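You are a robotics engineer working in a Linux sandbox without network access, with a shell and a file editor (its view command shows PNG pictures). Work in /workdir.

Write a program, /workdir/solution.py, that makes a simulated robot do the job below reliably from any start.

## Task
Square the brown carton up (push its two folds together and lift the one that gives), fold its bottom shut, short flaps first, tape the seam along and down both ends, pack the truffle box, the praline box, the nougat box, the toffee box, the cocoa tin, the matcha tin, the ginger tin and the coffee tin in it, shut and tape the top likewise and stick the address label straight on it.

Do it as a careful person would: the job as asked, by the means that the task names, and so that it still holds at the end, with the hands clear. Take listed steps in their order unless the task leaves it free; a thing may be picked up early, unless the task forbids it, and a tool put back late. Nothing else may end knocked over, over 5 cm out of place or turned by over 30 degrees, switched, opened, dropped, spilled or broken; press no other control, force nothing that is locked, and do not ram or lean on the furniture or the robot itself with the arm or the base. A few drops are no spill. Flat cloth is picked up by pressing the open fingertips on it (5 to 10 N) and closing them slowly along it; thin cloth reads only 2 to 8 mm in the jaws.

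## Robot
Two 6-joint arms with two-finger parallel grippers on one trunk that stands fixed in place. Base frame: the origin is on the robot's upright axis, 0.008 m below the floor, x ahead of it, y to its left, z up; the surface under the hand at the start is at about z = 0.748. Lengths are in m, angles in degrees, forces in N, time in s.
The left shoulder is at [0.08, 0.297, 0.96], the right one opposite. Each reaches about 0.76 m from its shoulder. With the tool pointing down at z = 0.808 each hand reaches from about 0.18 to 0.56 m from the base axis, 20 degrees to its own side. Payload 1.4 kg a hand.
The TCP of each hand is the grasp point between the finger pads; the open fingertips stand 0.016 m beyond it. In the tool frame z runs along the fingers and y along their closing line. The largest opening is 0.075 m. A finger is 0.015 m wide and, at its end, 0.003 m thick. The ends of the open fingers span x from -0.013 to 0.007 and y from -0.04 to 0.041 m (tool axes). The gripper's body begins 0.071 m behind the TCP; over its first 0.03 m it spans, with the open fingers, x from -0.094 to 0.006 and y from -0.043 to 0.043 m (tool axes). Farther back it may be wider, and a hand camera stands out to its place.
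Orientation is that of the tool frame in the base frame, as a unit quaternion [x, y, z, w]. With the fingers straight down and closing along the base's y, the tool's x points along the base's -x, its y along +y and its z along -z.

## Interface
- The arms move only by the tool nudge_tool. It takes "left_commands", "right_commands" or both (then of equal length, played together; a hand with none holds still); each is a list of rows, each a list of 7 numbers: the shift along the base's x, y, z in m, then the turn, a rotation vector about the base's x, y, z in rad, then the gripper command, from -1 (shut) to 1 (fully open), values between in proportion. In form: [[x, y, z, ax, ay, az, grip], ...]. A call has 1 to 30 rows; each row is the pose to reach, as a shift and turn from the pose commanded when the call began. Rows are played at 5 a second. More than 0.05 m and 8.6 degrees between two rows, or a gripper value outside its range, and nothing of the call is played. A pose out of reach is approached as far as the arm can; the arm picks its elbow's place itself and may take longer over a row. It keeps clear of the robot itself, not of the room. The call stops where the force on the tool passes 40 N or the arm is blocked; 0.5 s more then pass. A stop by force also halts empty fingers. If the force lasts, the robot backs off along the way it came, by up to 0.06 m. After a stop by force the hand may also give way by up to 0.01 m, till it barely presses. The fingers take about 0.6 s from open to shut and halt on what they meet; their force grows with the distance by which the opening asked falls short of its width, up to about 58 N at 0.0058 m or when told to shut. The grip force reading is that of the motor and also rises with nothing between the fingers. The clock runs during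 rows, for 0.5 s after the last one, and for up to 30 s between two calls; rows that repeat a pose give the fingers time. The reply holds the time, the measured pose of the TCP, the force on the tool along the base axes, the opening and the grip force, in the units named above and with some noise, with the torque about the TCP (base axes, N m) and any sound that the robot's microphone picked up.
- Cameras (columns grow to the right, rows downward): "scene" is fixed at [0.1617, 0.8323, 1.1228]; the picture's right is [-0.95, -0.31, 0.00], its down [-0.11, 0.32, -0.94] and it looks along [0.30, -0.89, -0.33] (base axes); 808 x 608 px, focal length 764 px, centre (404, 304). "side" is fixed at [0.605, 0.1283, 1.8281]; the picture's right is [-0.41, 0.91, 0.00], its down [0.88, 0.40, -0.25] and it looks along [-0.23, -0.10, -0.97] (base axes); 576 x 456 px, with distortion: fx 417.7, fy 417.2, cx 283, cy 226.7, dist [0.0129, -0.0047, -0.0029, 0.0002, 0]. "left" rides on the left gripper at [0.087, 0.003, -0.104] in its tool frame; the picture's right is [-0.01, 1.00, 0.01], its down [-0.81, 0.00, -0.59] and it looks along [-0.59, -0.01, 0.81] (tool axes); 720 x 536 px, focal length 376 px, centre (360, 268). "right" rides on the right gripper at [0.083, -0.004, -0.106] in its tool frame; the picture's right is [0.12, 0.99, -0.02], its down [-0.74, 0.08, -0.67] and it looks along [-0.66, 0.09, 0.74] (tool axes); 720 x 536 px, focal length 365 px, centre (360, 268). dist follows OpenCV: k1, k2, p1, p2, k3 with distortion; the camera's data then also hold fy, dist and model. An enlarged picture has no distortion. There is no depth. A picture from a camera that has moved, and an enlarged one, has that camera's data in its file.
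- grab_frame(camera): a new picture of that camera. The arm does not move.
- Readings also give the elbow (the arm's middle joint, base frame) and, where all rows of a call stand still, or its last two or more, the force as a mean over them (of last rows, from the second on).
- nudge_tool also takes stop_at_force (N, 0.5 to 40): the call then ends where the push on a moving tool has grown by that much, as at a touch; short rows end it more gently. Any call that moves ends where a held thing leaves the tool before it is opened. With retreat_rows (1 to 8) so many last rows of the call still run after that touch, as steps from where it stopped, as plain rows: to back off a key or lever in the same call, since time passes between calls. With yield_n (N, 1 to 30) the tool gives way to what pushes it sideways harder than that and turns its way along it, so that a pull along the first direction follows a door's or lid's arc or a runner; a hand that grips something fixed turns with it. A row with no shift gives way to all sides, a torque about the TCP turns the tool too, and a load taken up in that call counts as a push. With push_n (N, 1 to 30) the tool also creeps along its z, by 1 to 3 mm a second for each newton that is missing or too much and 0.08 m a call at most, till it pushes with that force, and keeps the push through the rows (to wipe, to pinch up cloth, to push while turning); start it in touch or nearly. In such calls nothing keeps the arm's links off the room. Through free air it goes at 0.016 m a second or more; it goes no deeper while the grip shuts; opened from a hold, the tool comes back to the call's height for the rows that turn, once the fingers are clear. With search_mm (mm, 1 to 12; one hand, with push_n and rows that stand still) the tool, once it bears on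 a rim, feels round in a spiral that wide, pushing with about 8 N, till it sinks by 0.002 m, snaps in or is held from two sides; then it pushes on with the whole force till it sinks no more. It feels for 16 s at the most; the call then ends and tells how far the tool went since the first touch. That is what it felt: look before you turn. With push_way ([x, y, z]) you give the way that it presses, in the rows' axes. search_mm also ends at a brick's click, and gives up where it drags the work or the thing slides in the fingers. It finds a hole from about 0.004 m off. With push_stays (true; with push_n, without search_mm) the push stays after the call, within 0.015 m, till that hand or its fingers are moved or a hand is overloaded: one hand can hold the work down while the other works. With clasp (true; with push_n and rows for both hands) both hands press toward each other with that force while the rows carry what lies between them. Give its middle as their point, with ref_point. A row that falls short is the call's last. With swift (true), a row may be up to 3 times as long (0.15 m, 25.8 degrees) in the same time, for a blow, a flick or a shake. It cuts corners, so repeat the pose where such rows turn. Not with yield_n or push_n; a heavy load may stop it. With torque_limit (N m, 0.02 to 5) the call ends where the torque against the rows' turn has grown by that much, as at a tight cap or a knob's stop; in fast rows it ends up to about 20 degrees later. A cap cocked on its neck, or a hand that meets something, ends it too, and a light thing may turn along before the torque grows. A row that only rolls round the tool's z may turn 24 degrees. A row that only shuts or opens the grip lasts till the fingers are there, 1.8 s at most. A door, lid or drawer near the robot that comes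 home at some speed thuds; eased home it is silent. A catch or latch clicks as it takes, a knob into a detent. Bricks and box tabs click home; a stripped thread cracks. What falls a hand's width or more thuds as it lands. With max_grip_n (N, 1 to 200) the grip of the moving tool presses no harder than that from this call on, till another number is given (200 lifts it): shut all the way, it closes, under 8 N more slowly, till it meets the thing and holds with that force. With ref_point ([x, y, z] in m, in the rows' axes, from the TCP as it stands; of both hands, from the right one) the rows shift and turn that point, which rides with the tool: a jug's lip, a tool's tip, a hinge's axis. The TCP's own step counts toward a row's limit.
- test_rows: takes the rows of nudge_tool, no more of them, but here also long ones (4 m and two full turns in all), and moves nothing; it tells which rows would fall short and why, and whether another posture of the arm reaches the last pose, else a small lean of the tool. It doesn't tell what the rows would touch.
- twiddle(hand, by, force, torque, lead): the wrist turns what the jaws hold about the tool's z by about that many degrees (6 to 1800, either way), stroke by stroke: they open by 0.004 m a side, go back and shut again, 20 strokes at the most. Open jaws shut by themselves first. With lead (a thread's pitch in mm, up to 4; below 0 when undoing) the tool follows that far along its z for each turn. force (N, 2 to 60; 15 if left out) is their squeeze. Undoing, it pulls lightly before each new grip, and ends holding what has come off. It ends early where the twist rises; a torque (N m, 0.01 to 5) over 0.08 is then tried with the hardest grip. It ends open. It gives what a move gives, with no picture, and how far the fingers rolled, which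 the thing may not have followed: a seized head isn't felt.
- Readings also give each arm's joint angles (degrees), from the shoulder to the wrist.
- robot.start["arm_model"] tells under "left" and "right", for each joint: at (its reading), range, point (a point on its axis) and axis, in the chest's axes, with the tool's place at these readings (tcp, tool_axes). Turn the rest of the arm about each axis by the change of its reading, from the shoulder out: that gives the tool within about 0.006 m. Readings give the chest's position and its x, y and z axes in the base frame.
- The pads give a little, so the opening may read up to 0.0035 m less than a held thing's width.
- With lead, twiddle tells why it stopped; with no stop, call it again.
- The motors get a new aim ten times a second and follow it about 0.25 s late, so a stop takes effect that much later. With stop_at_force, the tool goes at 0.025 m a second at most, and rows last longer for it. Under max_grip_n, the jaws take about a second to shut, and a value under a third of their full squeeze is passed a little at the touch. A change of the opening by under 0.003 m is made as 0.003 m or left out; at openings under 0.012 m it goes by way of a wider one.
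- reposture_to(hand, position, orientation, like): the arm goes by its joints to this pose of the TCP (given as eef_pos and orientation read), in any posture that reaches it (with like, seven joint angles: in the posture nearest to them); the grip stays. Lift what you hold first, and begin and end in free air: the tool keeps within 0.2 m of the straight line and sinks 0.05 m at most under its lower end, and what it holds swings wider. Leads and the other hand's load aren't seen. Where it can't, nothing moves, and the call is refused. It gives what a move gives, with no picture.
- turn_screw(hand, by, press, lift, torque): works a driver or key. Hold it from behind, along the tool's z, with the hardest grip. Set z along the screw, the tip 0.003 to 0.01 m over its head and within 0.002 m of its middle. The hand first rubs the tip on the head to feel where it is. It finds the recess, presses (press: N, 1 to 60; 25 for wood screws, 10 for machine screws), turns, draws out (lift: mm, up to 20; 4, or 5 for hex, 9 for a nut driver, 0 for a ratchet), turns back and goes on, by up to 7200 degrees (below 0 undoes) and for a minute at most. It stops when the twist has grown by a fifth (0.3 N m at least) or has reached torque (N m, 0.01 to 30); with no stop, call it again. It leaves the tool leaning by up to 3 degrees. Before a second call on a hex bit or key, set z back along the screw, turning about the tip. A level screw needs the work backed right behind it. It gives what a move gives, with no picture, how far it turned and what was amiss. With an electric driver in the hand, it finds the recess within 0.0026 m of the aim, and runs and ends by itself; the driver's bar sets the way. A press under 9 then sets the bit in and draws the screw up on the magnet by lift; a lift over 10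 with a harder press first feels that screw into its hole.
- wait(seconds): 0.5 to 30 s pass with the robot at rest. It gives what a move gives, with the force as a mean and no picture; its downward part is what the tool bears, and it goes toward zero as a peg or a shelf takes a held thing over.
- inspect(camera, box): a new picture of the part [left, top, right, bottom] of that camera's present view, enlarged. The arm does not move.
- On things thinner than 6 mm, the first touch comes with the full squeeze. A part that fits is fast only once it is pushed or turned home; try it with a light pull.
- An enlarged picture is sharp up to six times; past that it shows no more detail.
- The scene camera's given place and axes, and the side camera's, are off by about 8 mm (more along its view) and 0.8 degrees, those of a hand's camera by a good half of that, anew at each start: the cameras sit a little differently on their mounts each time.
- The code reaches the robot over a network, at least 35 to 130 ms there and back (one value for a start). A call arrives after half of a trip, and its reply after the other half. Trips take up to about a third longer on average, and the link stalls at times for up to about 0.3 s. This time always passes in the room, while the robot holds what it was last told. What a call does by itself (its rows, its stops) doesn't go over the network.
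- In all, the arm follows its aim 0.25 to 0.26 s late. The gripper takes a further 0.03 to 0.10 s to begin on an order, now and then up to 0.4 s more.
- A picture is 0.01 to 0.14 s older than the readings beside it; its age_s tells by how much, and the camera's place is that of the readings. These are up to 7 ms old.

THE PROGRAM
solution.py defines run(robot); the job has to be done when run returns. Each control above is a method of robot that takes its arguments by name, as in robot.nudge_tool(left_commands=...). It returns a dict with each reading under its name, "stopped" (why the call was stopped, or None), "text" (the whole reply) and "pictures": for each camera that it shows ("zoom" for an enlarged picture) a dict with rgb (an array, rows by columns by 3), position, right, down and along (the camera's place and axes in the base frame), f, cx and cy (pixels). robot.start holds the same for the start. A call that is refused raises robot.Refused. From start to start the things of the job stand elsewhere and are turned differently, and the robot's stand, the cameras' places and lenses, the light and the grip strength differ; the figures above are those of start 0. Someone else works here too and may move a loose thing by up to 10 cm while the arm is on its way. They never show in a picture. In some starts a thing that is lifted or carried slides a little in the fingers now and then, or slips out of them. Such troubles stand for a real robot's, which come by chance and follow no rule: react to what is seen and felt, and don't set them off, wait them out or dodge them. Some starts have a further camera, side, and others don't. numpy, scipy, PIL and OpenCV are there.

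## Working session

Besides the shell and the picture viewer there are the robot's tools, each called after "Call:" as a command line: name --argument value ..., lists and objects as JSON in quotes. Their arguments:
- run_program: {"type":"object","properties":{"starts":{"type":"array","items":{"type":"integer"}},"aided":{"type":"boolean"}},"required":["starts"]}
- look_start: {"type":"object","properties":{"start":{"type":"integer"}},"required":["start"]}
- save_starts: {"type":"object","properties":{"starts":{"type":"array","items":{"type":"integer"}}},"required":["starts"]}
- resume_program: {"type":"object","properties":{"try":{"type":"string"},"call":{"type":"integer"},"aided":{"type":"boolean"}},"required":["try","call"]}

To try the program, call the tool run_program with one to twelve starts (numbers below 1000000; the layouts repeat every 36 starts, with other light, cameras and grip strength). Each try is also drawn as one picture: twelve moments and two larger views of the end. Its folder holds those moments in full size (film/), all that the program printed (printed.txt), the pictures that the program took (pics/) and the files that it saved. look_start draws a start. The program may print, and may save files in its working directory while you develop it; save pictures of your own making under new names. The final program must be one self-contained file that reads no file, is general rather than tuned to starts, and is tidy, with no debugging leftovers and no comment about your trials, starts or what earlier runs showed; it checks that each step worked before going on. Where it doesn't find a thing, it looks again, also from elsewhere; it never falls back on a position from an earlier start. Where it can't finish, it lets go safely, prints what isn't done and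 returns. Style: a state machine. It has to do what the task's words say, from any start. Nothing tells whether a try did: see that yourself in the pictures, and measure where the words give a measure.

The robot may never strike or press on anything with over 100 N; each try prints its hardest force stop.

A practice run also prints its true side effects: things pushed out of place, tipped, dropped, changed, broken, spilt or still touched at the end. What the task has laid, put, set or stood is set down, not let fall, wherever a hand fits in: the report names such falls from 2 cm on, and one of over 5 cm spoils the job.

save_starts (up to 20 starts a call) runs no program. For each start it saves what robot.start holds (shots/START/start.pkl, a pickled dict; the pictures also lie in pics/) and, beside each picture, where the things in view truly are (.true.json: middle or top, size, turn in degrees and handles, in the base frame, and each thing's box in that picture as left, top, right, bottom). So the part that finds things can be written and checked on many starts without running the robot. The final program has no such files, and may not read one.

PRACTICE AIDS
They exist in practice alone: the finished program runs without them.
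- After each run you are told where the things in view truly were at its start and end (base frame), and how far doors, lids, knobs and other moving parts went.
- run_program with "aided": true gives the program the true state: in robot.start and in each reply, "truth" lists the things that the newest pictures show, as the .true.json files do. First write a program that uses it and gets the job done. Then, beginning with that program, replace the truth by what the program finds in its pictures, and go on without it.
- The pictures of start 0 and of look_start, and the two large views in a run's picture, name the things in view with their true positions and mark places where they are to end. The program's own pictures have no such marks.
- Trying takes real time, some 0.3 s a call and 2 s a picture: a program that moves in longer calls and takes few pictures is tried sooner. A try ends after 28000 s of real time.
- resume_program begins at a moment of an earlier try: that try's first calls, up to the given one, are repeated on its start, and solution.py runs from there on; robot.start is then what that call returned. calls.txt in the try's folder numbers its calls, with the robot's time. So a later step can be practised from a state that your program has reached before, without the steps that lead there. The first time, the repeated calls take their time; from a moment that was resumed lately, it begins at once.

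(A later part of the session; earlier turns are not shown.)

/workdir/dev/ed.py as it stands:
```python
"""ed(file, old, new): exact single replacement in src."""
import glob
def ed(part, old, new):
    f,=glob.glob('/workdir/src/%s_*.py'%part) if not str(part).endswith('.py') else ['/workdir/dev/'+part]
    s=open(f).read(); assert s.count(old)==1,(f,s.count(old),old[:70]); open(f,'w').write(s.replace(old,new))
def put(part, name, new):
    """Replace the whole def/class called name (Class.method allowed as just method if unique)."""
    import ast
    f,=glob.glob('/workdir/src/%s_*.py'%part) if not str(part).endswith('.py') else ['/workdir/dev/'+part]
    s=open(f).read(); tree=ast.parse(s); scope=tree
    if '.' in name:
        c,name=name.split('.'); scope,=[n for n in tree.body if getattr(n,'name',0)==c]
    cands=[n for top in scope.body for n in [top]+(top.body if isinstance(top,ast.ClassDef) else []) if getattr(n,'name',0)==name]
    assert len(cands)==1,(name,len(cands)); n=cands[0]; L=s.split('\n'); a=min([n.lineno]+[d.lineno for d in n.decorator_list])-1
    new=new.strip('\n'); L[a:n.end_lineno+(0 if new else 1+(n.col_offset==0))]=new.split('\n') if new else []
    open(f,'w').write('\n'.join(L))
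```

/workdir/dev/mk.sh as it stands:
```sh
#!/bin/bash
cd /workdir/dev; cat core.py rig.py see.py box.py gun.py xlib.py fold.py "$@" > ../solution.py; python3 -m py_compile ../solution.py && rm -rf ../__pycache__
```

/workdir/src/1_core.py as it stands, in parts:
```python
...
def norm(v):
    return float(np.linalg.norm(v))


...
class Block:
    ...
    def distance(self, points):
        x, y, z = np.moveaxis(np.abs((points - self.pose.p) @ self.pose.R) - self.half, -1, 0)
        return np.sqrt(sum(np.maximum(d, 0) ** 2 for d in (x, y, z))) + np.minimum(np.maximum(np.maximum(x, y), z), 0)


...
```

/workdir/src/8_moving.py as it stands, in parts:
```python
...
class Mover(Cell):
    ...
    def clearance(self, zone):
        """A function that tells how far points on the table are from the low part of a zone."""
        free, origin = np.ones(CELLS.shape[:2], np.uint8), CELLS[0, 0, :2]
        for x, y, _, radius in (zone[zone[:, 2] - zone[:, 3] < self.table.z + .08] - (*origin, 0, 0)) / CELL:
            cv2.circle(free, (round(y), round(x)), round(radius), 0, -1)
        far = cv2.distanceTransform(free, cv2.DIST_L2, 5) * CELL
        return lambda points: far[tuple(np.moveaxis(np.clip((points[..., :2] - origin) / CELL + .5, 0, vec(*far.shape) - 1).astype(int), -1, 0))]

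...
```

```bash
cd /workdir; ls src dev; wc -l src/*; grep -n "def set_good_aside" -A70 src/90_work.py
```

```text
dev:
box.py
cal.pkl
cal0.pkl
cal6.pkl
core.py
crop.py
dr.sh
dry.py
e1.py
e10.py
e11.py
e12.py
e13.py
e14.py
e15.py
e16.py
e17.py
e18.py
e19.py
e2.py
e20.py
e21.py
e22.py
e23.py
e24.py
e25.py
e3.py
e4.py
e5.py
e6.py
e7.py
e8.py
e9.py
ed.py
fold.py
folds.sh
grid.py
gun.py
hull.py
lay.py
layouts.pkl
lg.sh
mk.sh
old
q
rig.py
see.py
spy.py
t1.py
t10.py
t11.py
t12.py
t2.py
t3.py
t4.py
t5.py
t6.py
t7.py
t8.py
t9.py
tr.sh
u.py
v.sh
xlib.py

src:
1_core.py
2_rig.py
3_see.py
4_things.py
5_carton.py
6_plans.py
7_cell.py
8_moving.py
90_work.py
91_job.py
mk.sh
   314 src/1_core.py
   285 src/2_rig.py
   297 src/3_see.py
   189 src/4_things.py
    80 src/5_carton.py
   340 src/6_plans.py
   212 src/7_cell.py
   330 src/8_moving.py
   468 src/90_work.py
   270 src/91_job.py
     6 src/mk.sh
  2791 total
```

```bash
cd /workdir; cat src/8_moving.py
```

```text
# ---------------------------------------------------------------- moving things about

def gap_to(points, radii, blocks):
    return min((block.distance(points) - radii).min() for block in blocks)


def zone_of(*parts, wider=0.):
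    """Balls (x, y, z, radius) for the room that cartons and steps take."""
    return np.vstack([np.column_stack([part.swept[0][0], part.swept[1] - .02]) if isinstance(part, Step)
                      else np.pad(part.points(), ((0, 0), (0, 1)), constant_values=.008 + wider) for part in parts])


def between(a, b, share, lift=0.):
    """The carton part of the way from one rest to another, with its lowest edge so high over the table."""
    yaw, roll = a.pose.yaw + wrap(b.pose.yaw - a.pose.yaw) * share, 90 * (a.lying + (int(b.lying) - a.lying) * share)
    carton = a.changed(tip_at(a.middle + (b.middle - a.middle) * share, rot(Z, yaw) @ rot(X, roll), vec(0, 0, -WALL / 2)))
    return a.changed(carton.pose + Z * (a.foot[2] + lift - carton.foot[2]))


class Mover(Cell):
    """Takes, carries and puts down the goods, the gun and the carton."""

    def __init__(self, robot):
        super().__init__(robot)
        self.gun_home, self.gun_turned, self.places, self.reserved, self.blocked = None, False, [], NOWHERE, Counter()

    def grid(self, xs, ys, step=.02):
        points = np.array([(x, y, self.table.z) for x in np.arange(*xs, step) for y in np.arange(*ys, step)])
        return points[self.table.inside(points) > 0]

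    def surroundings(self):
        """What the carton and the hands have to keep clear of; the goods can be put aside."""
        return self.fixed() + (self.gun.blocks() if self.gun_turned and not self.right.held else [])

    def room_for(self, carton):
        points = carton.points()
        return min((self.table.inside(points).min() + .035) / .04, gap_to(points, 0, self.surroundings()[1:] + ROBOT) / .025, 1)

    def in_the_way(self, zone):
        return [thing for thing in self.loose() if gap_to(zone[:, :3], zone[:, 3], thing.blocks()) < .008]

    def by_distance(self, things):
        return sorted(things, key=lambda thing: norm(thing.pose.p - self.left.chain.base))

    def make_room(self, zone):
        """Put aside whatever stands in a zone. Tells whether there was any."""
        things = self.in_the_way(zone)
        for thing in self.by_distance(things):
            if thing is self.gun:
                self.turn_gun(zone)
            else:
                self.shift_good(thing, zone)
        return bool(things)

    def grasp(self, thing, step, opening, force):
        arm = step.arm
        self.approach(step, opening=opening)
        slip = self.confirm(thing, arm)
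        above, there = (aim.within(slip) for aim in step.aims)
        self.go({arm: [above, there]}, speed=.07, hold=1)
        self.settle(arm, tolerance=.002, tries=3)
        check(norm(arm.lag()) < .007, f'the hand does not get down to the {thing.name}')
        self.jaws(arm, 0, hold=5, max_grip_n=force)
        check(thing.WIDTHS[0] < arm.width < thing.WIDTHS[1], f'the {thing.name} is not in the jaws')
        arm.held, arm.grip = thing, thing.pose.inv() @ there.pose

    def lift(self, arm):
        self.back_off({arm: Z * .04 - arm.aim.pose.R[:, 2] * .015}, .06)
        check(arm.width > arm.held.WIDTHS[0], f'the {arm.held.name} slipped from the jaws')

    def lower(self, step):
        """Bring what a hand holds down along a step, until it rests."""
        arm = step.arm
        self.go({arm: [*step.aims[1:-1], step.aims[-1] + Z * .007]}, speed=.08, hold=1)
        if arm.lag()[2] < -.011:
            self.go({arm: step.aims[-2::-1]})
            raise Trouble(f'something lies where the {arm.held.name} is to go')
        self.settle(arm, tries=2)
        self.go({arm: step.aims[-1].exerting(-Z * (arm.held.WEIGHT + .8))}, speed=.03, hold=1)

    def release(self, arm, opening):
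        thing, pose = arm.held, arm.pose @ arm.grip.inv()
        thing.pose, arm.held = flat((*pose.p[:2], self.table.z), pose.yaw), None
        self.go({arm: arm.aim.exerting(opening=opening)}, hold=3)

    def put_down(self, step, opening):
        self.approach(step)
        self.lower(step)
        self.release(step.arm, opening)
        self.back_off({step.arm: Z * .07})

    # the goods

    def picking(self, good, tilt, short=0., askew=False, least=0.):
        return picking_plan(good.square, tilt, short, askew).best(self.left, good.pose, self.blocks(good), None, least)

    def take_good(self, good, step):
        askew = good.square and abs(wrap(bearing(step.aims[1].pose.R[:, 1]) - good.pose.yaw, 90)) > 5
        self.grasp(good, step, Arm.FULL if askew else .064, 10)

    def drag_good(self, good):
        arm, top = self.left, good.pose.p + Z * (2 * Good.ON_SIDE.p[2] if good.lying else Good.HEIGHT)
        step = dragging_plan().best(arm, flat(top, bearing(top - arm.chain.base)), self.blocks(good))
        check(step.merit > 0, f'the hand cannot get at the {good.name}')
        self.approach(step, opening=0)
        slip = self.confirm(good, arm) @ top - top
        above, on, near = (aim + slip for aim in step.aims)
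        self.go({arm: [above, on]}, speed=.04, hold=2)
        self.go({arm: [near, near.exerting() + Z * .03]}, speed=.03, hold=1)
        self.relocate(good, arm, good.pose + (near.pose.p - on.pose.p) * .9)

    def shift_good(self, good, zone=NOWHERE):
        """Put a good where it is handy and out of the way, upright if that can be. One too far to grip is drawn nearer."""
        arm = self.left
        step = righting_plan().best(arm, good.pose, self.blocks(good), None, .2) if good.lying else Step()
        if step.merit > 0:
            self.take_good(good, step)
            arm.grip, good.lying = Good.ON_SIDE.inv() @ arm.grip, False
        else:
            grip = pick_best([(1 - tilt / 100 - short * 15, (tilt, short, not good.lying)) for tilt in (0, 15, 30, 40, 47) for short in (0, .007)],
                             lambda grip, least: self.picking(good, *grip, max(least, .15)).merit)
            if not grip:
                return self.drag_good(good)
            self.take_good(good, self.picking(good, *grip))
        self.lift(arm)
        self.set_good_aside(zone)

    def set_good_aside(self, zone=NOWHERE):
        arm, blocks, spots = self.left, self.blocks(), self.grid((.2, .66), (-.1, .75), .015)
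        far = np.linalg.norm((spots - arm.chain.base)[:, :2], axis=1)
        free = np.min([block.distance(spots + Z * .02) for block in blocks[1:] + ROBOT], 0)
        worth = np.min([(free - .036) / .03, (self.table.inside(spots) - .035) / .02, (self.clearance(zone)(spots) - .044) / .02], 0)
        worth = np.clip(worth, 0, 1) * (1 - (np.abs(far - .35) / .14) ** 2) * np.clip((self.clearance(self.reserved)(spots) - .03) / .025, .4, 1)
        plan = Plan([(arm.held.lying * abs(yaw - 180) / 30, [Aim(flat(Z * z, yaw) @ arm.grip) for z in (.05, 0)])
                     for yaw in range(0, 360, 15)], .064)
        spot = pick_best([(w, flat(spot, bearing(spot - arm.chain.base))) for w, spot in zip(worth, spots) if w > 0],
                         lambda spot, least: plan.best(arm, spot, blocks, None, least).merit)
        check(spot, f'there is no room to put the {arm.held.name} aside')
        self.put_down(plan.best(arm, spot, blocks), min(arm.width + .018, Arm.FULL))

    def clearance(self, zone):
        """A function that tells how far points on the table are from the low part of a zone."""
        free, origin = np.ones(CELLS.shape[:2], np.uint8), CELLS[0, 0, :2]
        for x, y, _, radius in (zone[zone[:, 2] - zone[:, 3] < self.table.z + .08] - (*origin, 0, 0)) / CELL:
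            cv2.circle(free, (round(y), round(x)), round(radius), 0, -1)
        far = cv2.distanceTransform(free, cv2.DIST_L2, 5) * CELL
        return lambda points: far[tuple(np.moveaxis(np.clip((points[..., :2] - origin) / CELL + .5, 0, vec(*far.shape) - 1).astype(int), -1, 0))]

    # the tape gun

    def gun_step(self, pose, reverse, cartons=()):
        return gun_plan(reverse).best(self.right, pose, self.blocks(self.gun) + [block for carton in cartons for block in carton.blocks()])

    def take_gun(self, reverse):
        step = self.gun_step(self.gun.pose, reverse)
        check(step.merit > 0, 'the hand cannot get at the tape gun')
        self.grasp(self.gun, step, .045, 200)
        self.gun_home = self.gun_home or self.gun.pose
        self.lift(self.right)

    def nudge_gun(self):
        """Push the gun ahead until the hand has room at its handle."""
        arm, gun = self.right, self.gun
        far = next((far for far in (.02, .03, .04, .05, .06, .08) if self.gun_step(gun.pose @ Pose(X * (far - .008)), False).merit > .3), None)
        step = nudging_plan(far).best(arm, gun.pose, self.blocks(gun)) if far else Step()
        check(step.merit > 0, 'the hand cannot get at the tape gun')
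        self.approach(step, opening=0)
        slip = self.confirm(gun, arm)
        self.gun_home = self.gun_home or gun.pose
        _, behind, ahead = (aim.within(slip) for aim in step.aims)
        self.go({arm: [behind, ahead.exerting(gun.pose.R[:, 0] * 2)]}, speed=.04, hold=1)
        self.settle(arm, tolerance=.004, tries=1)
        self.back_off({arm: Z * .06 - gun.pose.R[:, 0] * .02})
        self.relocate(gun, arm, gun.pose @ Pose(X * far))

    def gun_spot(self, zone, grips):
        """A free place for the gun in which the hand reaches it with these grips."""
        blocks, gun, choices = self.blocks(self.gun)[1:] + ROBOT, self.gun, []
        handles, needed, wanted = self.grid((.16, .6), (-.8, .1), .015), self.clearance(zone), self.clearance(self.reserved)
        for yaw in range(-180, 180, 8):
            R = rot(Z, yaw)
            places = handles - R @ vec(-.03, 0, 0)
            reach = np.min([self.right.chain.solve_all(places + R @ grip.p + Z * z, np.tile(R @ grip.R, (len(places), 1, 1)))[1]
                            for grip in map(gun_grip, grips) for z in (0, .06)], 0)
            places, reach = places[reach > 4], reach[reach > 4]
            centres = places[:, None] + gun.BALLS[:, :3] @ R.T
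            free = np.min([(block.distance(centres) - gun.BALLS[:, 3]).min(1) for block in blocks], 0)
            worth = np.min([np.minimum(reach / 16, 1), (free - .004) / .02, (self.table.inside(centres[:, :15]).min(1) - .01) / .03,
                            ((needed(centres) - gun.BALLS[:, 3]).min(1) - .012) / .025], 0)
            worth *= np.clip((wanted(centres) - gun.BALLS[:, 3]).min(1) / .025, .3, 1)
            worth *= 1 - np.linalg.norm(places - gun.pose.p, axis=1) * .4 - (places[:, 1] + .8) * .4
            choices += [(w, Pose(place, R)) for w, place in zip(worth, places) if w > 0]
        return pick_best(choices, lambda pose, _: min(self.gun_step(pose, reverse, self.places).merit for reverse in grips))

    def turn_gun(self, zone=NOWHERE):
        """Lay the gun where it can be taken either way round, or at least out of the way."""
        turned = self.gun_spot(zone, (False, True))
        spot = turned or self.gun_spot(zone, (False,))
        check(spot, 'there is no room to lay the tape gun')
        ahead, reverse = (self.gun_step(self.gun.pose, reverse).merit > .1 for reverse in (False, True))
        reverse = bool(reverse and turned and not ahead)
        if not ahead and not reverse:
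            self.nudge_gun()
        self.take_gun(reverse)
        self.lay_gun(spot)
        self.gun_turned = bool(turned)

    def home_for_gun(self, carton):
        """The gun's own place, or one close by that the hand has more room at, and its merit with the carton here."""
        blocks, column = self.fixed() + carton.blocks(), [Block(flat(carton.foot, carton.pose.yaw), (LONG / 2, SHORT / 2, 1))]

        def merit(pose, least=0.):
            balls = self.gun.balls(pose)
            room = min(gap_to(balls[:, :3], balls[:, 3], column) / .04, gap_to(balls[:, :3], balls[:, 3], blocks[1:]) / .01)
            return min(room, gun_plan(False).best(self.right, pose, blocks, None, least).merit) if room > least else 0

        pose = pick_best([(1 - norm((x, y)) * 20 - abs(turn) / 50, self.gun_home @ flat((x, y, 0), turn)) for x, y, turn in product(
            (-.01, 0, .01, .02, .03), (-.01, 0, .01), (-16, -8, 0, 8, 16))], merit, .6)
        return pose, merit(pose) if pose else 0

    def lay_gun(self, pose):
        arm = self.right
        self.put_down(Step(1, arm, [Aim(pose @ arm.grip + Z * z) for z in (.045, 0)], arm.hand()), .045)

    # the carton

    def carrying(self, carton, goal, least=0.):
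        """The best pinch of a flap by which the carton gets to a goal, and the carton on that way."""
        leads = (20, 20, 20, 20, 16, 10, 0) if carton.lying else (0,) * 5
        shares = np.linspace(0, 1, len(leads))
        stages = [between(carton, goal, share, .008 * carton.lying * (0 < share < 1)) for share in shares]
        blocks, frames = self.surroundings(), [stage.pose for stage in stages[:1] + stages]
        room = min(min(gap_to(stage.points(), 0, blocks[1:] + ROBOT) for stage in stages[1:]) / .015, 1)
        if room <= least:
            return Step(), stages
        step = finest(pinch_plan(side, round(carton.corner), leads).best(arm, frames, blocks, None, least)
                      for arm in self.arms for side in (('back',) if carton.lying else SIDES + ENDS * carton.closed)
                      if abs(carton.folds[side]) < 25)
        step.merit = min(step.merit, room)
        return step, stages

    def goal_toward(self, carton, target):
        """Where to stand the carton next: at the target if one carry gets it there, else as near as can be."""
        choices = [(1 - abs(wrap(yaw - carton.pose.yaw)) / 900, (target.foot, yaw)) for yaw in (target.pose.yaw, target.pose.yaw + 180)]
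        choices += [(.45 - norm(foot - target.foot) - abs(wrap(yaw - target.pose.yaw, 180)) / 500, (foot, yaw))
                    for foot in self.grid((.28, .58), (-.2, .2), .04) for yaw in carton.pose.yaw + np.arange(-60, 61, 20)]

        def merit(choice, least):
            goal = carton.placed(*choice)
            room = self.room_for(goal)
            return room if room <= least else min(room, self.carrying(carton, goal, least)[0].merit)

        choice = pick_best(choices, merit, .7)
        return choice and carton.placed(*choice)

    def fit_for_standing(self, carton, target, least=0.):
        """How well a lying carton can be stood up, at best right at the target."""
        goals = ((1, target.foot, target.pose.yaw), (.7, carton.foot + carton.pose.R[:, 2] * .03, carton.pose.yaw))
        return max(worth * self.carrying(carton, carton.placed(foot, yaw), least)[0].merit for worth, foot, yaw in goals)

    def sliding(self, start, goal, least=0.):
        frames = [flat(carton.foot, carton.pose.yaw) for carton in (between(start, goal, share) for share in (0, 0, 0, 0, .25, .5, .75, 1))]
        blocks = self.table.blocks(.011) + self.surroundings()[1:]
        shape = round(start.corner), start.lying, start.closed, *(round(fold / 45) * 45 for fold in start.folds.values())
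        return [sliding_plan(arm.side, *shape).best(arm, frames, blocks, None, least) for arm in self.arms]

    def sliding_goal(self, start, fitness, scope=1):
        """The nearest place that is fit, to which both hands can slide the carton."""
        def merit(choice, least):
            goal = start.placed(*choice, start.lying)
            value = self.room_for(goal)
            if value > least:
                value = min(value, fitness(goal, least))
            return min(value, *(step.merit * 1.5 for step in self.sliding(start, goal, least / 1.5))) if value > least else value

        choice = pick_best([(1 - (norm(foot - start.foot) * 2 + abs(turn) / 150) / scope, (foot, start.pose.yaw + turn))
                            for foot in self.grid((.34, .56), (-.16, .2), .03 * scope) for turn in range(-30 * scope, 16, 15)], merit, .6)
        check(choice, 'there is no room to slide the carton to')
        return start.placed(*choice, start.lying)

    def next_rest(self, carton, target):
        """Where the carton goes next on its way to a target, and the steps and stages of that move."""
        if carton.lying and self.fit_for_standing(carton, target) < .4:
            goal = self.sliding_goal(carton, lambda goal, least: self.fit_for_standing(goal, target, least))
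            return goal, self.sliding(carton, goal), [between(carton, goal, share) for share in (.3, .6, 1)]
        goal = self.goal_toward(carton, target)
        check(goal, 'the hands cannot carry the carton from where it is')
        step, stages = self.carrying(carton, goal)
        return goal, [step], stages[1:]

    def slide(self, goal):
        """Take the carton between both hands and slide it over the table."""
        steps = self.sliding(self.carton, goal)
        check(min(step.merit for step in steps) > 0, 'the hands cannot slide the carton')
        self.make_room(zone_of(*steps, goal, between(self.carton, goal, .5)))
        self.approach(*steps, opening=0)
        self.confirm_carton()
        self.carton, self.likely = goal, [self.carton]
        self.go({step.arm: step.aims[1:4] for step in steps}, speed=.04, hold=1)
        self.go({step.arm: step.aims[4:] for step in steps}, speed=.05, spin=15, hold=1)
        self.back_off({arm: -goal.pose.R[:, 0] * arm.side * .025 + Z * .01 for arm in self.arms})

    def pinch(self, *steps):
        self.approach(*steps, opening=.045)
        self.confirm_carton()
        self.go({step.arm: step.aims[1] for step in steps}, speed=.06, hold=1)
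        self.settle(*(step.arm for step in steps), tolerance=.003)
        for step in steps:
            self.jaws(step.arm, 0, hold=4, max_grip_n=200)
            check(step.arm.width < .008, 'the flap is not in the jaws')

    def unpinch(self, *arms):
        self.go({arm: arm.aim.exerting(opening=.035) for arm in arms}, hold=3)
        self.back_off({arm: Z * .03 - arm.aim.pose.R[:, 2] * .03 for arm in arms}, .06)

    def carry_toward(self, target):
        """Take the carton by a flap and stand it at the target, or else bring it nearer to that."""
        goal, steps, stages = self.next_rest(self.carton, target)
        if goal.lying:
            return self.slide(goal)
        step, = steps
        self.make_room(zone_of(step, *stages))
        self.pinch(step)
        self.carton, self.likely = goal.facing(target.pose.yaw), [self.carton]
        stopped = self.go({step.arm: step.aims[2:]}, speed=.07, spin=20, hold=2)
        self.settle(step.arm, tolerance=.004, tries=1)
        self.unpinch(step.arm)
        check(not stopped, f'the carton was not carried all the way: {stopped}')
```

```bash
cd /workdir; cat src/91_job.py; cat src/mk.sh
```

```text
# ---------------------------------------------------------------- the job

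class Job(Worker):
    """The state machine. Each state does one step, or finds it done, and names the next state."""
    STEPS = ('squaring the carton', 'folding its bottom', 'taping its bottom', 'packing the goods', 'folding its top',
             'taping its top', 'sticking the label on')
    WAY_OUT = {'give_up': 'clear_hands', 'return_gun': 'clear_hands', 'clear_hands': None}

    def __init__(self, robot):
        super().__init__(robot)
        self.state, self.done, self.visits, self.failures = 'survey', 0, Counter(), Counter()
        self.resume, self.given_up, self.creased, self.jams = None, False, {}, 0

    @property
    def stage(self):
        """What visits and failures are counted by."""
        return self.state, self.done, sum(good.packed for good in self.goods)

    def observe(self):
        likely, self.likely = self.likely, []
        return self.see_carton(*likely)

    @property
    def place(self):
        """Where the carton is to stand for the step at hand."""
        return self.places[np.clip(self.done - 2, 0, 2)]

    def set_right(self, fitness):
        """Slide the carton back to its place if it has strayed too far. Tells whether it had."""
        strayed = fitness(self.carton) < .35 * fitness(self.place)
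        if strayed:
            self.slide(self.carton.placed(self.place.foot, self.place.pose.yaw))
            self.observe()
        return strayed

    def survey(self):
        views = self.calibrate()
        missing = [thing for thing in [self.card, self.feeder, self.gun, *self.goods] if not self.find(thing, views)]
        for thing in missing:
            arm = self.left if isinstance(thing, Good) else self.right
            if thing is not self.card:
                self.search(thing, arm, self.carton.foot + vec(.05, arm.side * .33, 0))
        return 'prepare'

    def prepare(self):
        """While the carton lies flat, put the gun and the goods out of the way of the work."""
        self.places = [self.work_place(Carton(closed=closed), packing) for closed, packing in ((False, False), (True, True), (True, False))]
        zone = self.course()
        self.reserved = np.vstack([zone, zone_of(*self.places, wider=.06)])
        if self.make_room(zone):
            return 'prepare'
        if not self.gun_turned:
            self.turn_gun(zone)
        return 'square'

    def square(self):
        carton = self.observe()
        if not carton.lying or carton.corner > 45:
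            return 'stand'
        self.open_up(1.25 + .15 * min(self.failures[self.stage], 2))
        return 'square'

    def stand(self):
        """Bring the carton upright and square to where it can be shut."""
        carton = self.carton
        if carton.lying and carton.corner < 45:
            return 'square'
        if not carton.lying and abs(carton.corner - 90) < 6 and self.fit_for_shutting(carton) > .5 * self.fit_for_shutting(self.place):
            self.done, self.creased, self.jams = max(self.done, 1), {}, 0
            return 'fold'
        if carton.lying or carton.closed or not self.true_up(self.place):
            self.carry_toward(self.place)
        self.observe()
        return 'stand'

    def proud_flap(self):
        """The short flap that may be in the long ones' way: one that could not be squeezed home, after jams each in turn."""
        ends = sorted(ENDS, key=lambda side: -self.creased.get(side, 0))
        doubtful = self.jams or self.creased.get(ends[0], 0) > PROUD
        return ends[self.jams // 2 % 2] if doubtful and self.failures[self.stage] < 3 else None

    def fold(self):
        carton = self.carton
        if carton.lying:
            return 'stand'
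        if self.set_right(self.fit_for_shutting):
            return 'fold'
        standing = [side for side, fold in carton.folds.items() if fold < (45 if side in ENDS else 36)]
        fresh = [side for side in ENDS if side not in self.creased and max(carton.folds[long] for long in SIDES) < 10]
        if standing and standing[0] in ENDS:
            self.bend(standing[0])
        elif fresh:
            self.creased[fresh[0]] = self.crease(fresh[0], .012 if carton.closed or self.jams else .017)
        elif not standing:
            self.done = 5 if carton.closed else 2
            return 'tape'
        elif not self.bend(standing[0], self.proud_flap() if standing[1:] else None):
            self.creased, self.jams = self.creased if carton.closed or self.jams else {}, self.jams + 1
        self.observe()
        return 'fold'

    def tape(self):
        if self.set_right(self.fit_for_taping):
            return 'tape'
        self.make_room(zone_of(taping_plan().best(self.right, self.carton.pose, self.fixed())))
        if self.gun_step(self.gun.pose, True).merit <= 0:
            self.turn_gun()
        self.take_gun(True)
        self.roll_tape()
        return 'check_tape'

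    def check_tape(self):
        if self.right.held:
            self.lay_gun(self.gun.pose)
        carton = self.observe()
        if min(carton.folds[side] for side in SIDES) < 78:
            return 'fold'
        if self.bare_spots():
            print('The tape is missing in places.')
            if self.visits[self.stage] < 3 + self.failures[('tape', *self.stage[1:])]:
                return 'tape'
        self.done = 6 if carton.closed else 3
        return 'label' if carton.closed else 'gather'

    def gather(self):
        """Fetch the far goods while the carton is not in the arm's way."""
        far = [good for good in self.by_distance(self.goods) if norm((good.pose.p - self.left.chain.base)[:2]) > .52]
        if not far:
            return 'turn_over'
        self.shift_good(far[0], zone_of(self.place, wider=.02))
        return 'gather'

    def turn_over(self):
        if self.observe().closed:
            return 'set_up'
        self.tip_over(self.place)
        return 'turn_over'

    def set_up(self):
        """Bring the carton, open end up, to where it can be packed."""
        if not self.carton.lying and self.fit_for_packing(self.carton) > .65 * self.fit_for_packing(self.place):
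            return 'pack'
        self.carry_toward(self.place)
        self.observe()
        return 'set_up'

    def pack(self):
        waiting = [good for good in self.goods if not good.packed]
        if not waiting:
            self.observe()
            self.done = 4
            return 'stand'
        place = PLACES[-len(waiting)]
        goods = self.by_distance(good for good in waiting if isinstance(good, place[0]))
        merits = {tilt: self.packing(self.carton, place, tilt).merit for tilt in tilts(place)}
        if max(merits.values()) <= 0:
            return 'set_up'
        for beside in PLACES[:-len(waiting)] if self.blocked[place] else ():
            if beside[:2] == (Box, place[1]):
                aims = self.enter(beside, max(merits, key=merits.get), 0)
                self.thread(aims[:4])
                self.shove(aims)
        choices = [(merit, (good, tilt)) for tilt, merit in merits.items() if merit > .6 * max(merits.values())
                   for good in goods if not good.lying]
        choice = pick_best(choices, lambda choice, least: self.picking(*choice, OFF_MIDDLE, least=max(least, .3)).merit)
        if choice:
            self.stow(choice[0], place, choice[1])
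        else:
            self.shift_good(goods[0])
        return 'pack'

    def label(self):
        merit, *how = self.labelling(self.observe())
        if merit < (.72 if self.visits[self.stage] < 3 else .1) and not self.right.held:
            goal = self.sliding_goal(self.carton, lambda goal, least: self.labelling(goal, least / .6)[0] * .6, 2)
            if self.labelling(goal)[0] > merit * 1.2:
                self.slide(goal)
                return 'label'
        check(how, 'the hands cannot bring the label to the carton')
        self.stick_label(*how)
        carton, label = self.observe(), Label('label')
        check(label.refine(self.views, carton.pose @ how[3]), 'the label is not on the carton')
        if abs(wrap(label.pose.yaw - carton.pose.yaw, 180)) > 8:
            print('The label is stuck on askew.')
        self.done = 7
        return 'return_gun'

    @property
    def gun_is_back(self):
        home = self.gun_home
        return not home or not self.right.held and norm(self.gun.pose.p - home.p) < .04 and angle(self.gun.pose.R, home.R) < 23

    def return_gun(self):
        if self.gun_is_back:
            return 'clear_hands'
        pose, merit = self.home_for_gun(self.carton)
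        if not self.right.held and self.gun_step(self.gun.pose, False).merit <= 0:
            self.turn_gun()
        elif merit > .3:
            if not self.right.held:
                self.take_gun(False)
            self.lay_gun(pose)
            self.confirm(self.gun, self.right)
        else:
            self.slide(self.sliding_goal(self.observe(), lambda goal, _: self.home_for_gun(goal)[1] * 1.5))
            self.observe()
        return 'return_gun'

    def clear_hands(self):
        self.travel({arm: raised(arm, arm.side * 30) for arm in self.arms if not arm.held}, self.blocks(), Arm.FULL)
        return None

    def draw_back(self):
        """After a trouble: take all force off, let go of what is not carried, and raise the hands."""
        for arm in self.arms:
            arm.relax()
            arm.aim, arm.busy = Aim(arm.pose), False
            if arm.held and arm.width < arm.held.WIDTHS[0]:
                arm.held.dropped, arm.held = True, None
        self.go({arm: arm.aim.exerting(opening=None if arm.held else min(arm.width + .02, Arm.FULL)) for arm in self.arms}, hold=2)
        for arm in self.arms:
            start, other = arm.aim.pose, self.other(arm).balls()
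            least = min(gap_between(arm.balls(), other)[0] - .005, -.005)
            way = list(takewhile(lambda pose: arm.reach(pose) > 0 and gap_between(arm.balls(arm.solve(pose)[0]), other)[0] > least, (
                start.back(.02 * (not arm.held)) + Z * z for z in np.linspace(0, max(TABLE_ABOUT + .22 - start.p[2], .05), 9))))
            if way:
                self.go({arm: way}, speed=.07)
        return 'take_stock' if self.table and not self.given_up else self.resume

    def take_stock(self):
        if self.left.held:
            self.set_good_aside()
        self.observe()
        return self.resume

    def give_up(self):
        """Put down whatever the hands hold."""
        if self.left.held:
            self.set_good_aside()
        if self.right.held is self.gun:
            self.lay_gun(self.gun.pose)
        return 'return_gun' if self.table else None

    def step(self):
        """Do one state. One that fails is taken up again; one that keeps failing leads to the way out."""
        state, stage = self.state, self.stage
        self.visits[stage] += 1
        try:
            check(self.visits[stage] < 30, 'there is no headway')
            self.state = getattr(self, state)()
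        except (Trouble, ValueError, ArithmeticError, cv2.error) as trouble:
            print(f'{state}: {trouble}')
            self.failures[stage] += 1
            if state not in ('draw_back', 'take_stock'):
                self.resume = 'check_tape' if state == 'tape' else state
            if self.failures[stage] > 5:
                self.resume, self.given_up = self.resume and self.WAY_OUT.get(self.resume, 'give_up'), True
            self.state = self.resume if state == 'draw_back' else 'draw_back'

    def run(self):
        while self.state:
            self.step()
        left = self.STEPS[self.done:] + ('putting the tape gun back',) * (not self.gun_is_back)
        print('Not done: ' + ', '.join(left) + '.' if left else 'The carton is packed, taped and labelled.')


def run(robot):
    Job(robot).run()
#!/bin/sh
# mk.sh            -> clean final program
# mk.sh 'python'   -> with the development layer and these extra lines
cd /workdir; cat src/[0-9]*.py > solution.py
if [ $# -gt 0 ]; then cat dev/spy.py >> solution.py; printf '%s\n' "$@" >> solution.py; fi
python3 -m py_compile solution.py
```

```bash
cd /workdir; dev/q <<'E'
from ed import *
ed(8, """        worth = np.clip(worth, 0, 1) * (1 - (np.abs(far - .35) / .14) ** 2) * np.clip((self.clearance(self.reserved)(spots) - .03) / .025, .4, 1)
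""", """        worth = np.clip(worth, 0, 1) * np.maximum(1 - (off / .14) ** 2, .25 - off)
        worth *= np.clip((self.clearance(self.reserved)(spots) - .03) / .025, .4, 1)
""")
ed(8, """        far = np.linalg.norm((spots - arm.chain.base)[:, :2], axis=1)
        free = np.min([block.distance(spots + Z""", """        off = np.abs(np.linalg.norm((spots - arm.chain.base)[:, :2], axis=1) - .35)
        free = np.min([block.distance(spots + Z""")
ed(91, """        if not far:
            return 'turn_over'""", """        if not far or self.visits[self.stage] > 12 or self.failures[self.stage] > 3:
            return 'turn_over'""")
E
cat dev/dr.sh; dev/dr.sh 2 | tail -30
```

```text
#!/bin/bash
cd /workdir/dev; a=(); b=(); i=0; for n in ${@:-1 2 4 7 9 10 11 13 14 15 16 17}; do if ((i++%2)); then a+=($n); else b+=($n); fi; done
: > /tmp/d1.txt; ([ ${#a[@]} -gt 0 ] && timeout 550 python3 dry.py ${a[@]} > /tmp/d1.txt 2>&1 &  timeout 550 python3 dry.py ${b[@]} > /tmp/d2.txt 2>&1; wait); cat /tmp/d1.txt /tmp/d2.txt | sed -E 's/ [a-z_]*:(1.0|0.[6-9])(\/[0-9]s)?//g; s/0\././g' | cut -c1-420
2 ok cpu 30 sim 1737 g g g g GUN1(.29,-.58,20) square:.3 S(.52,.08,-83) C(.47,.07,-83) C(.45,-.13,-46) stand:.4 g g g g D g S(.46,-.13,-76) C(.43,.03,-120) pack:.3 C(.48,-.13,-44) S(.46,-.10,-59) S(.46,-.07,-59)
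```

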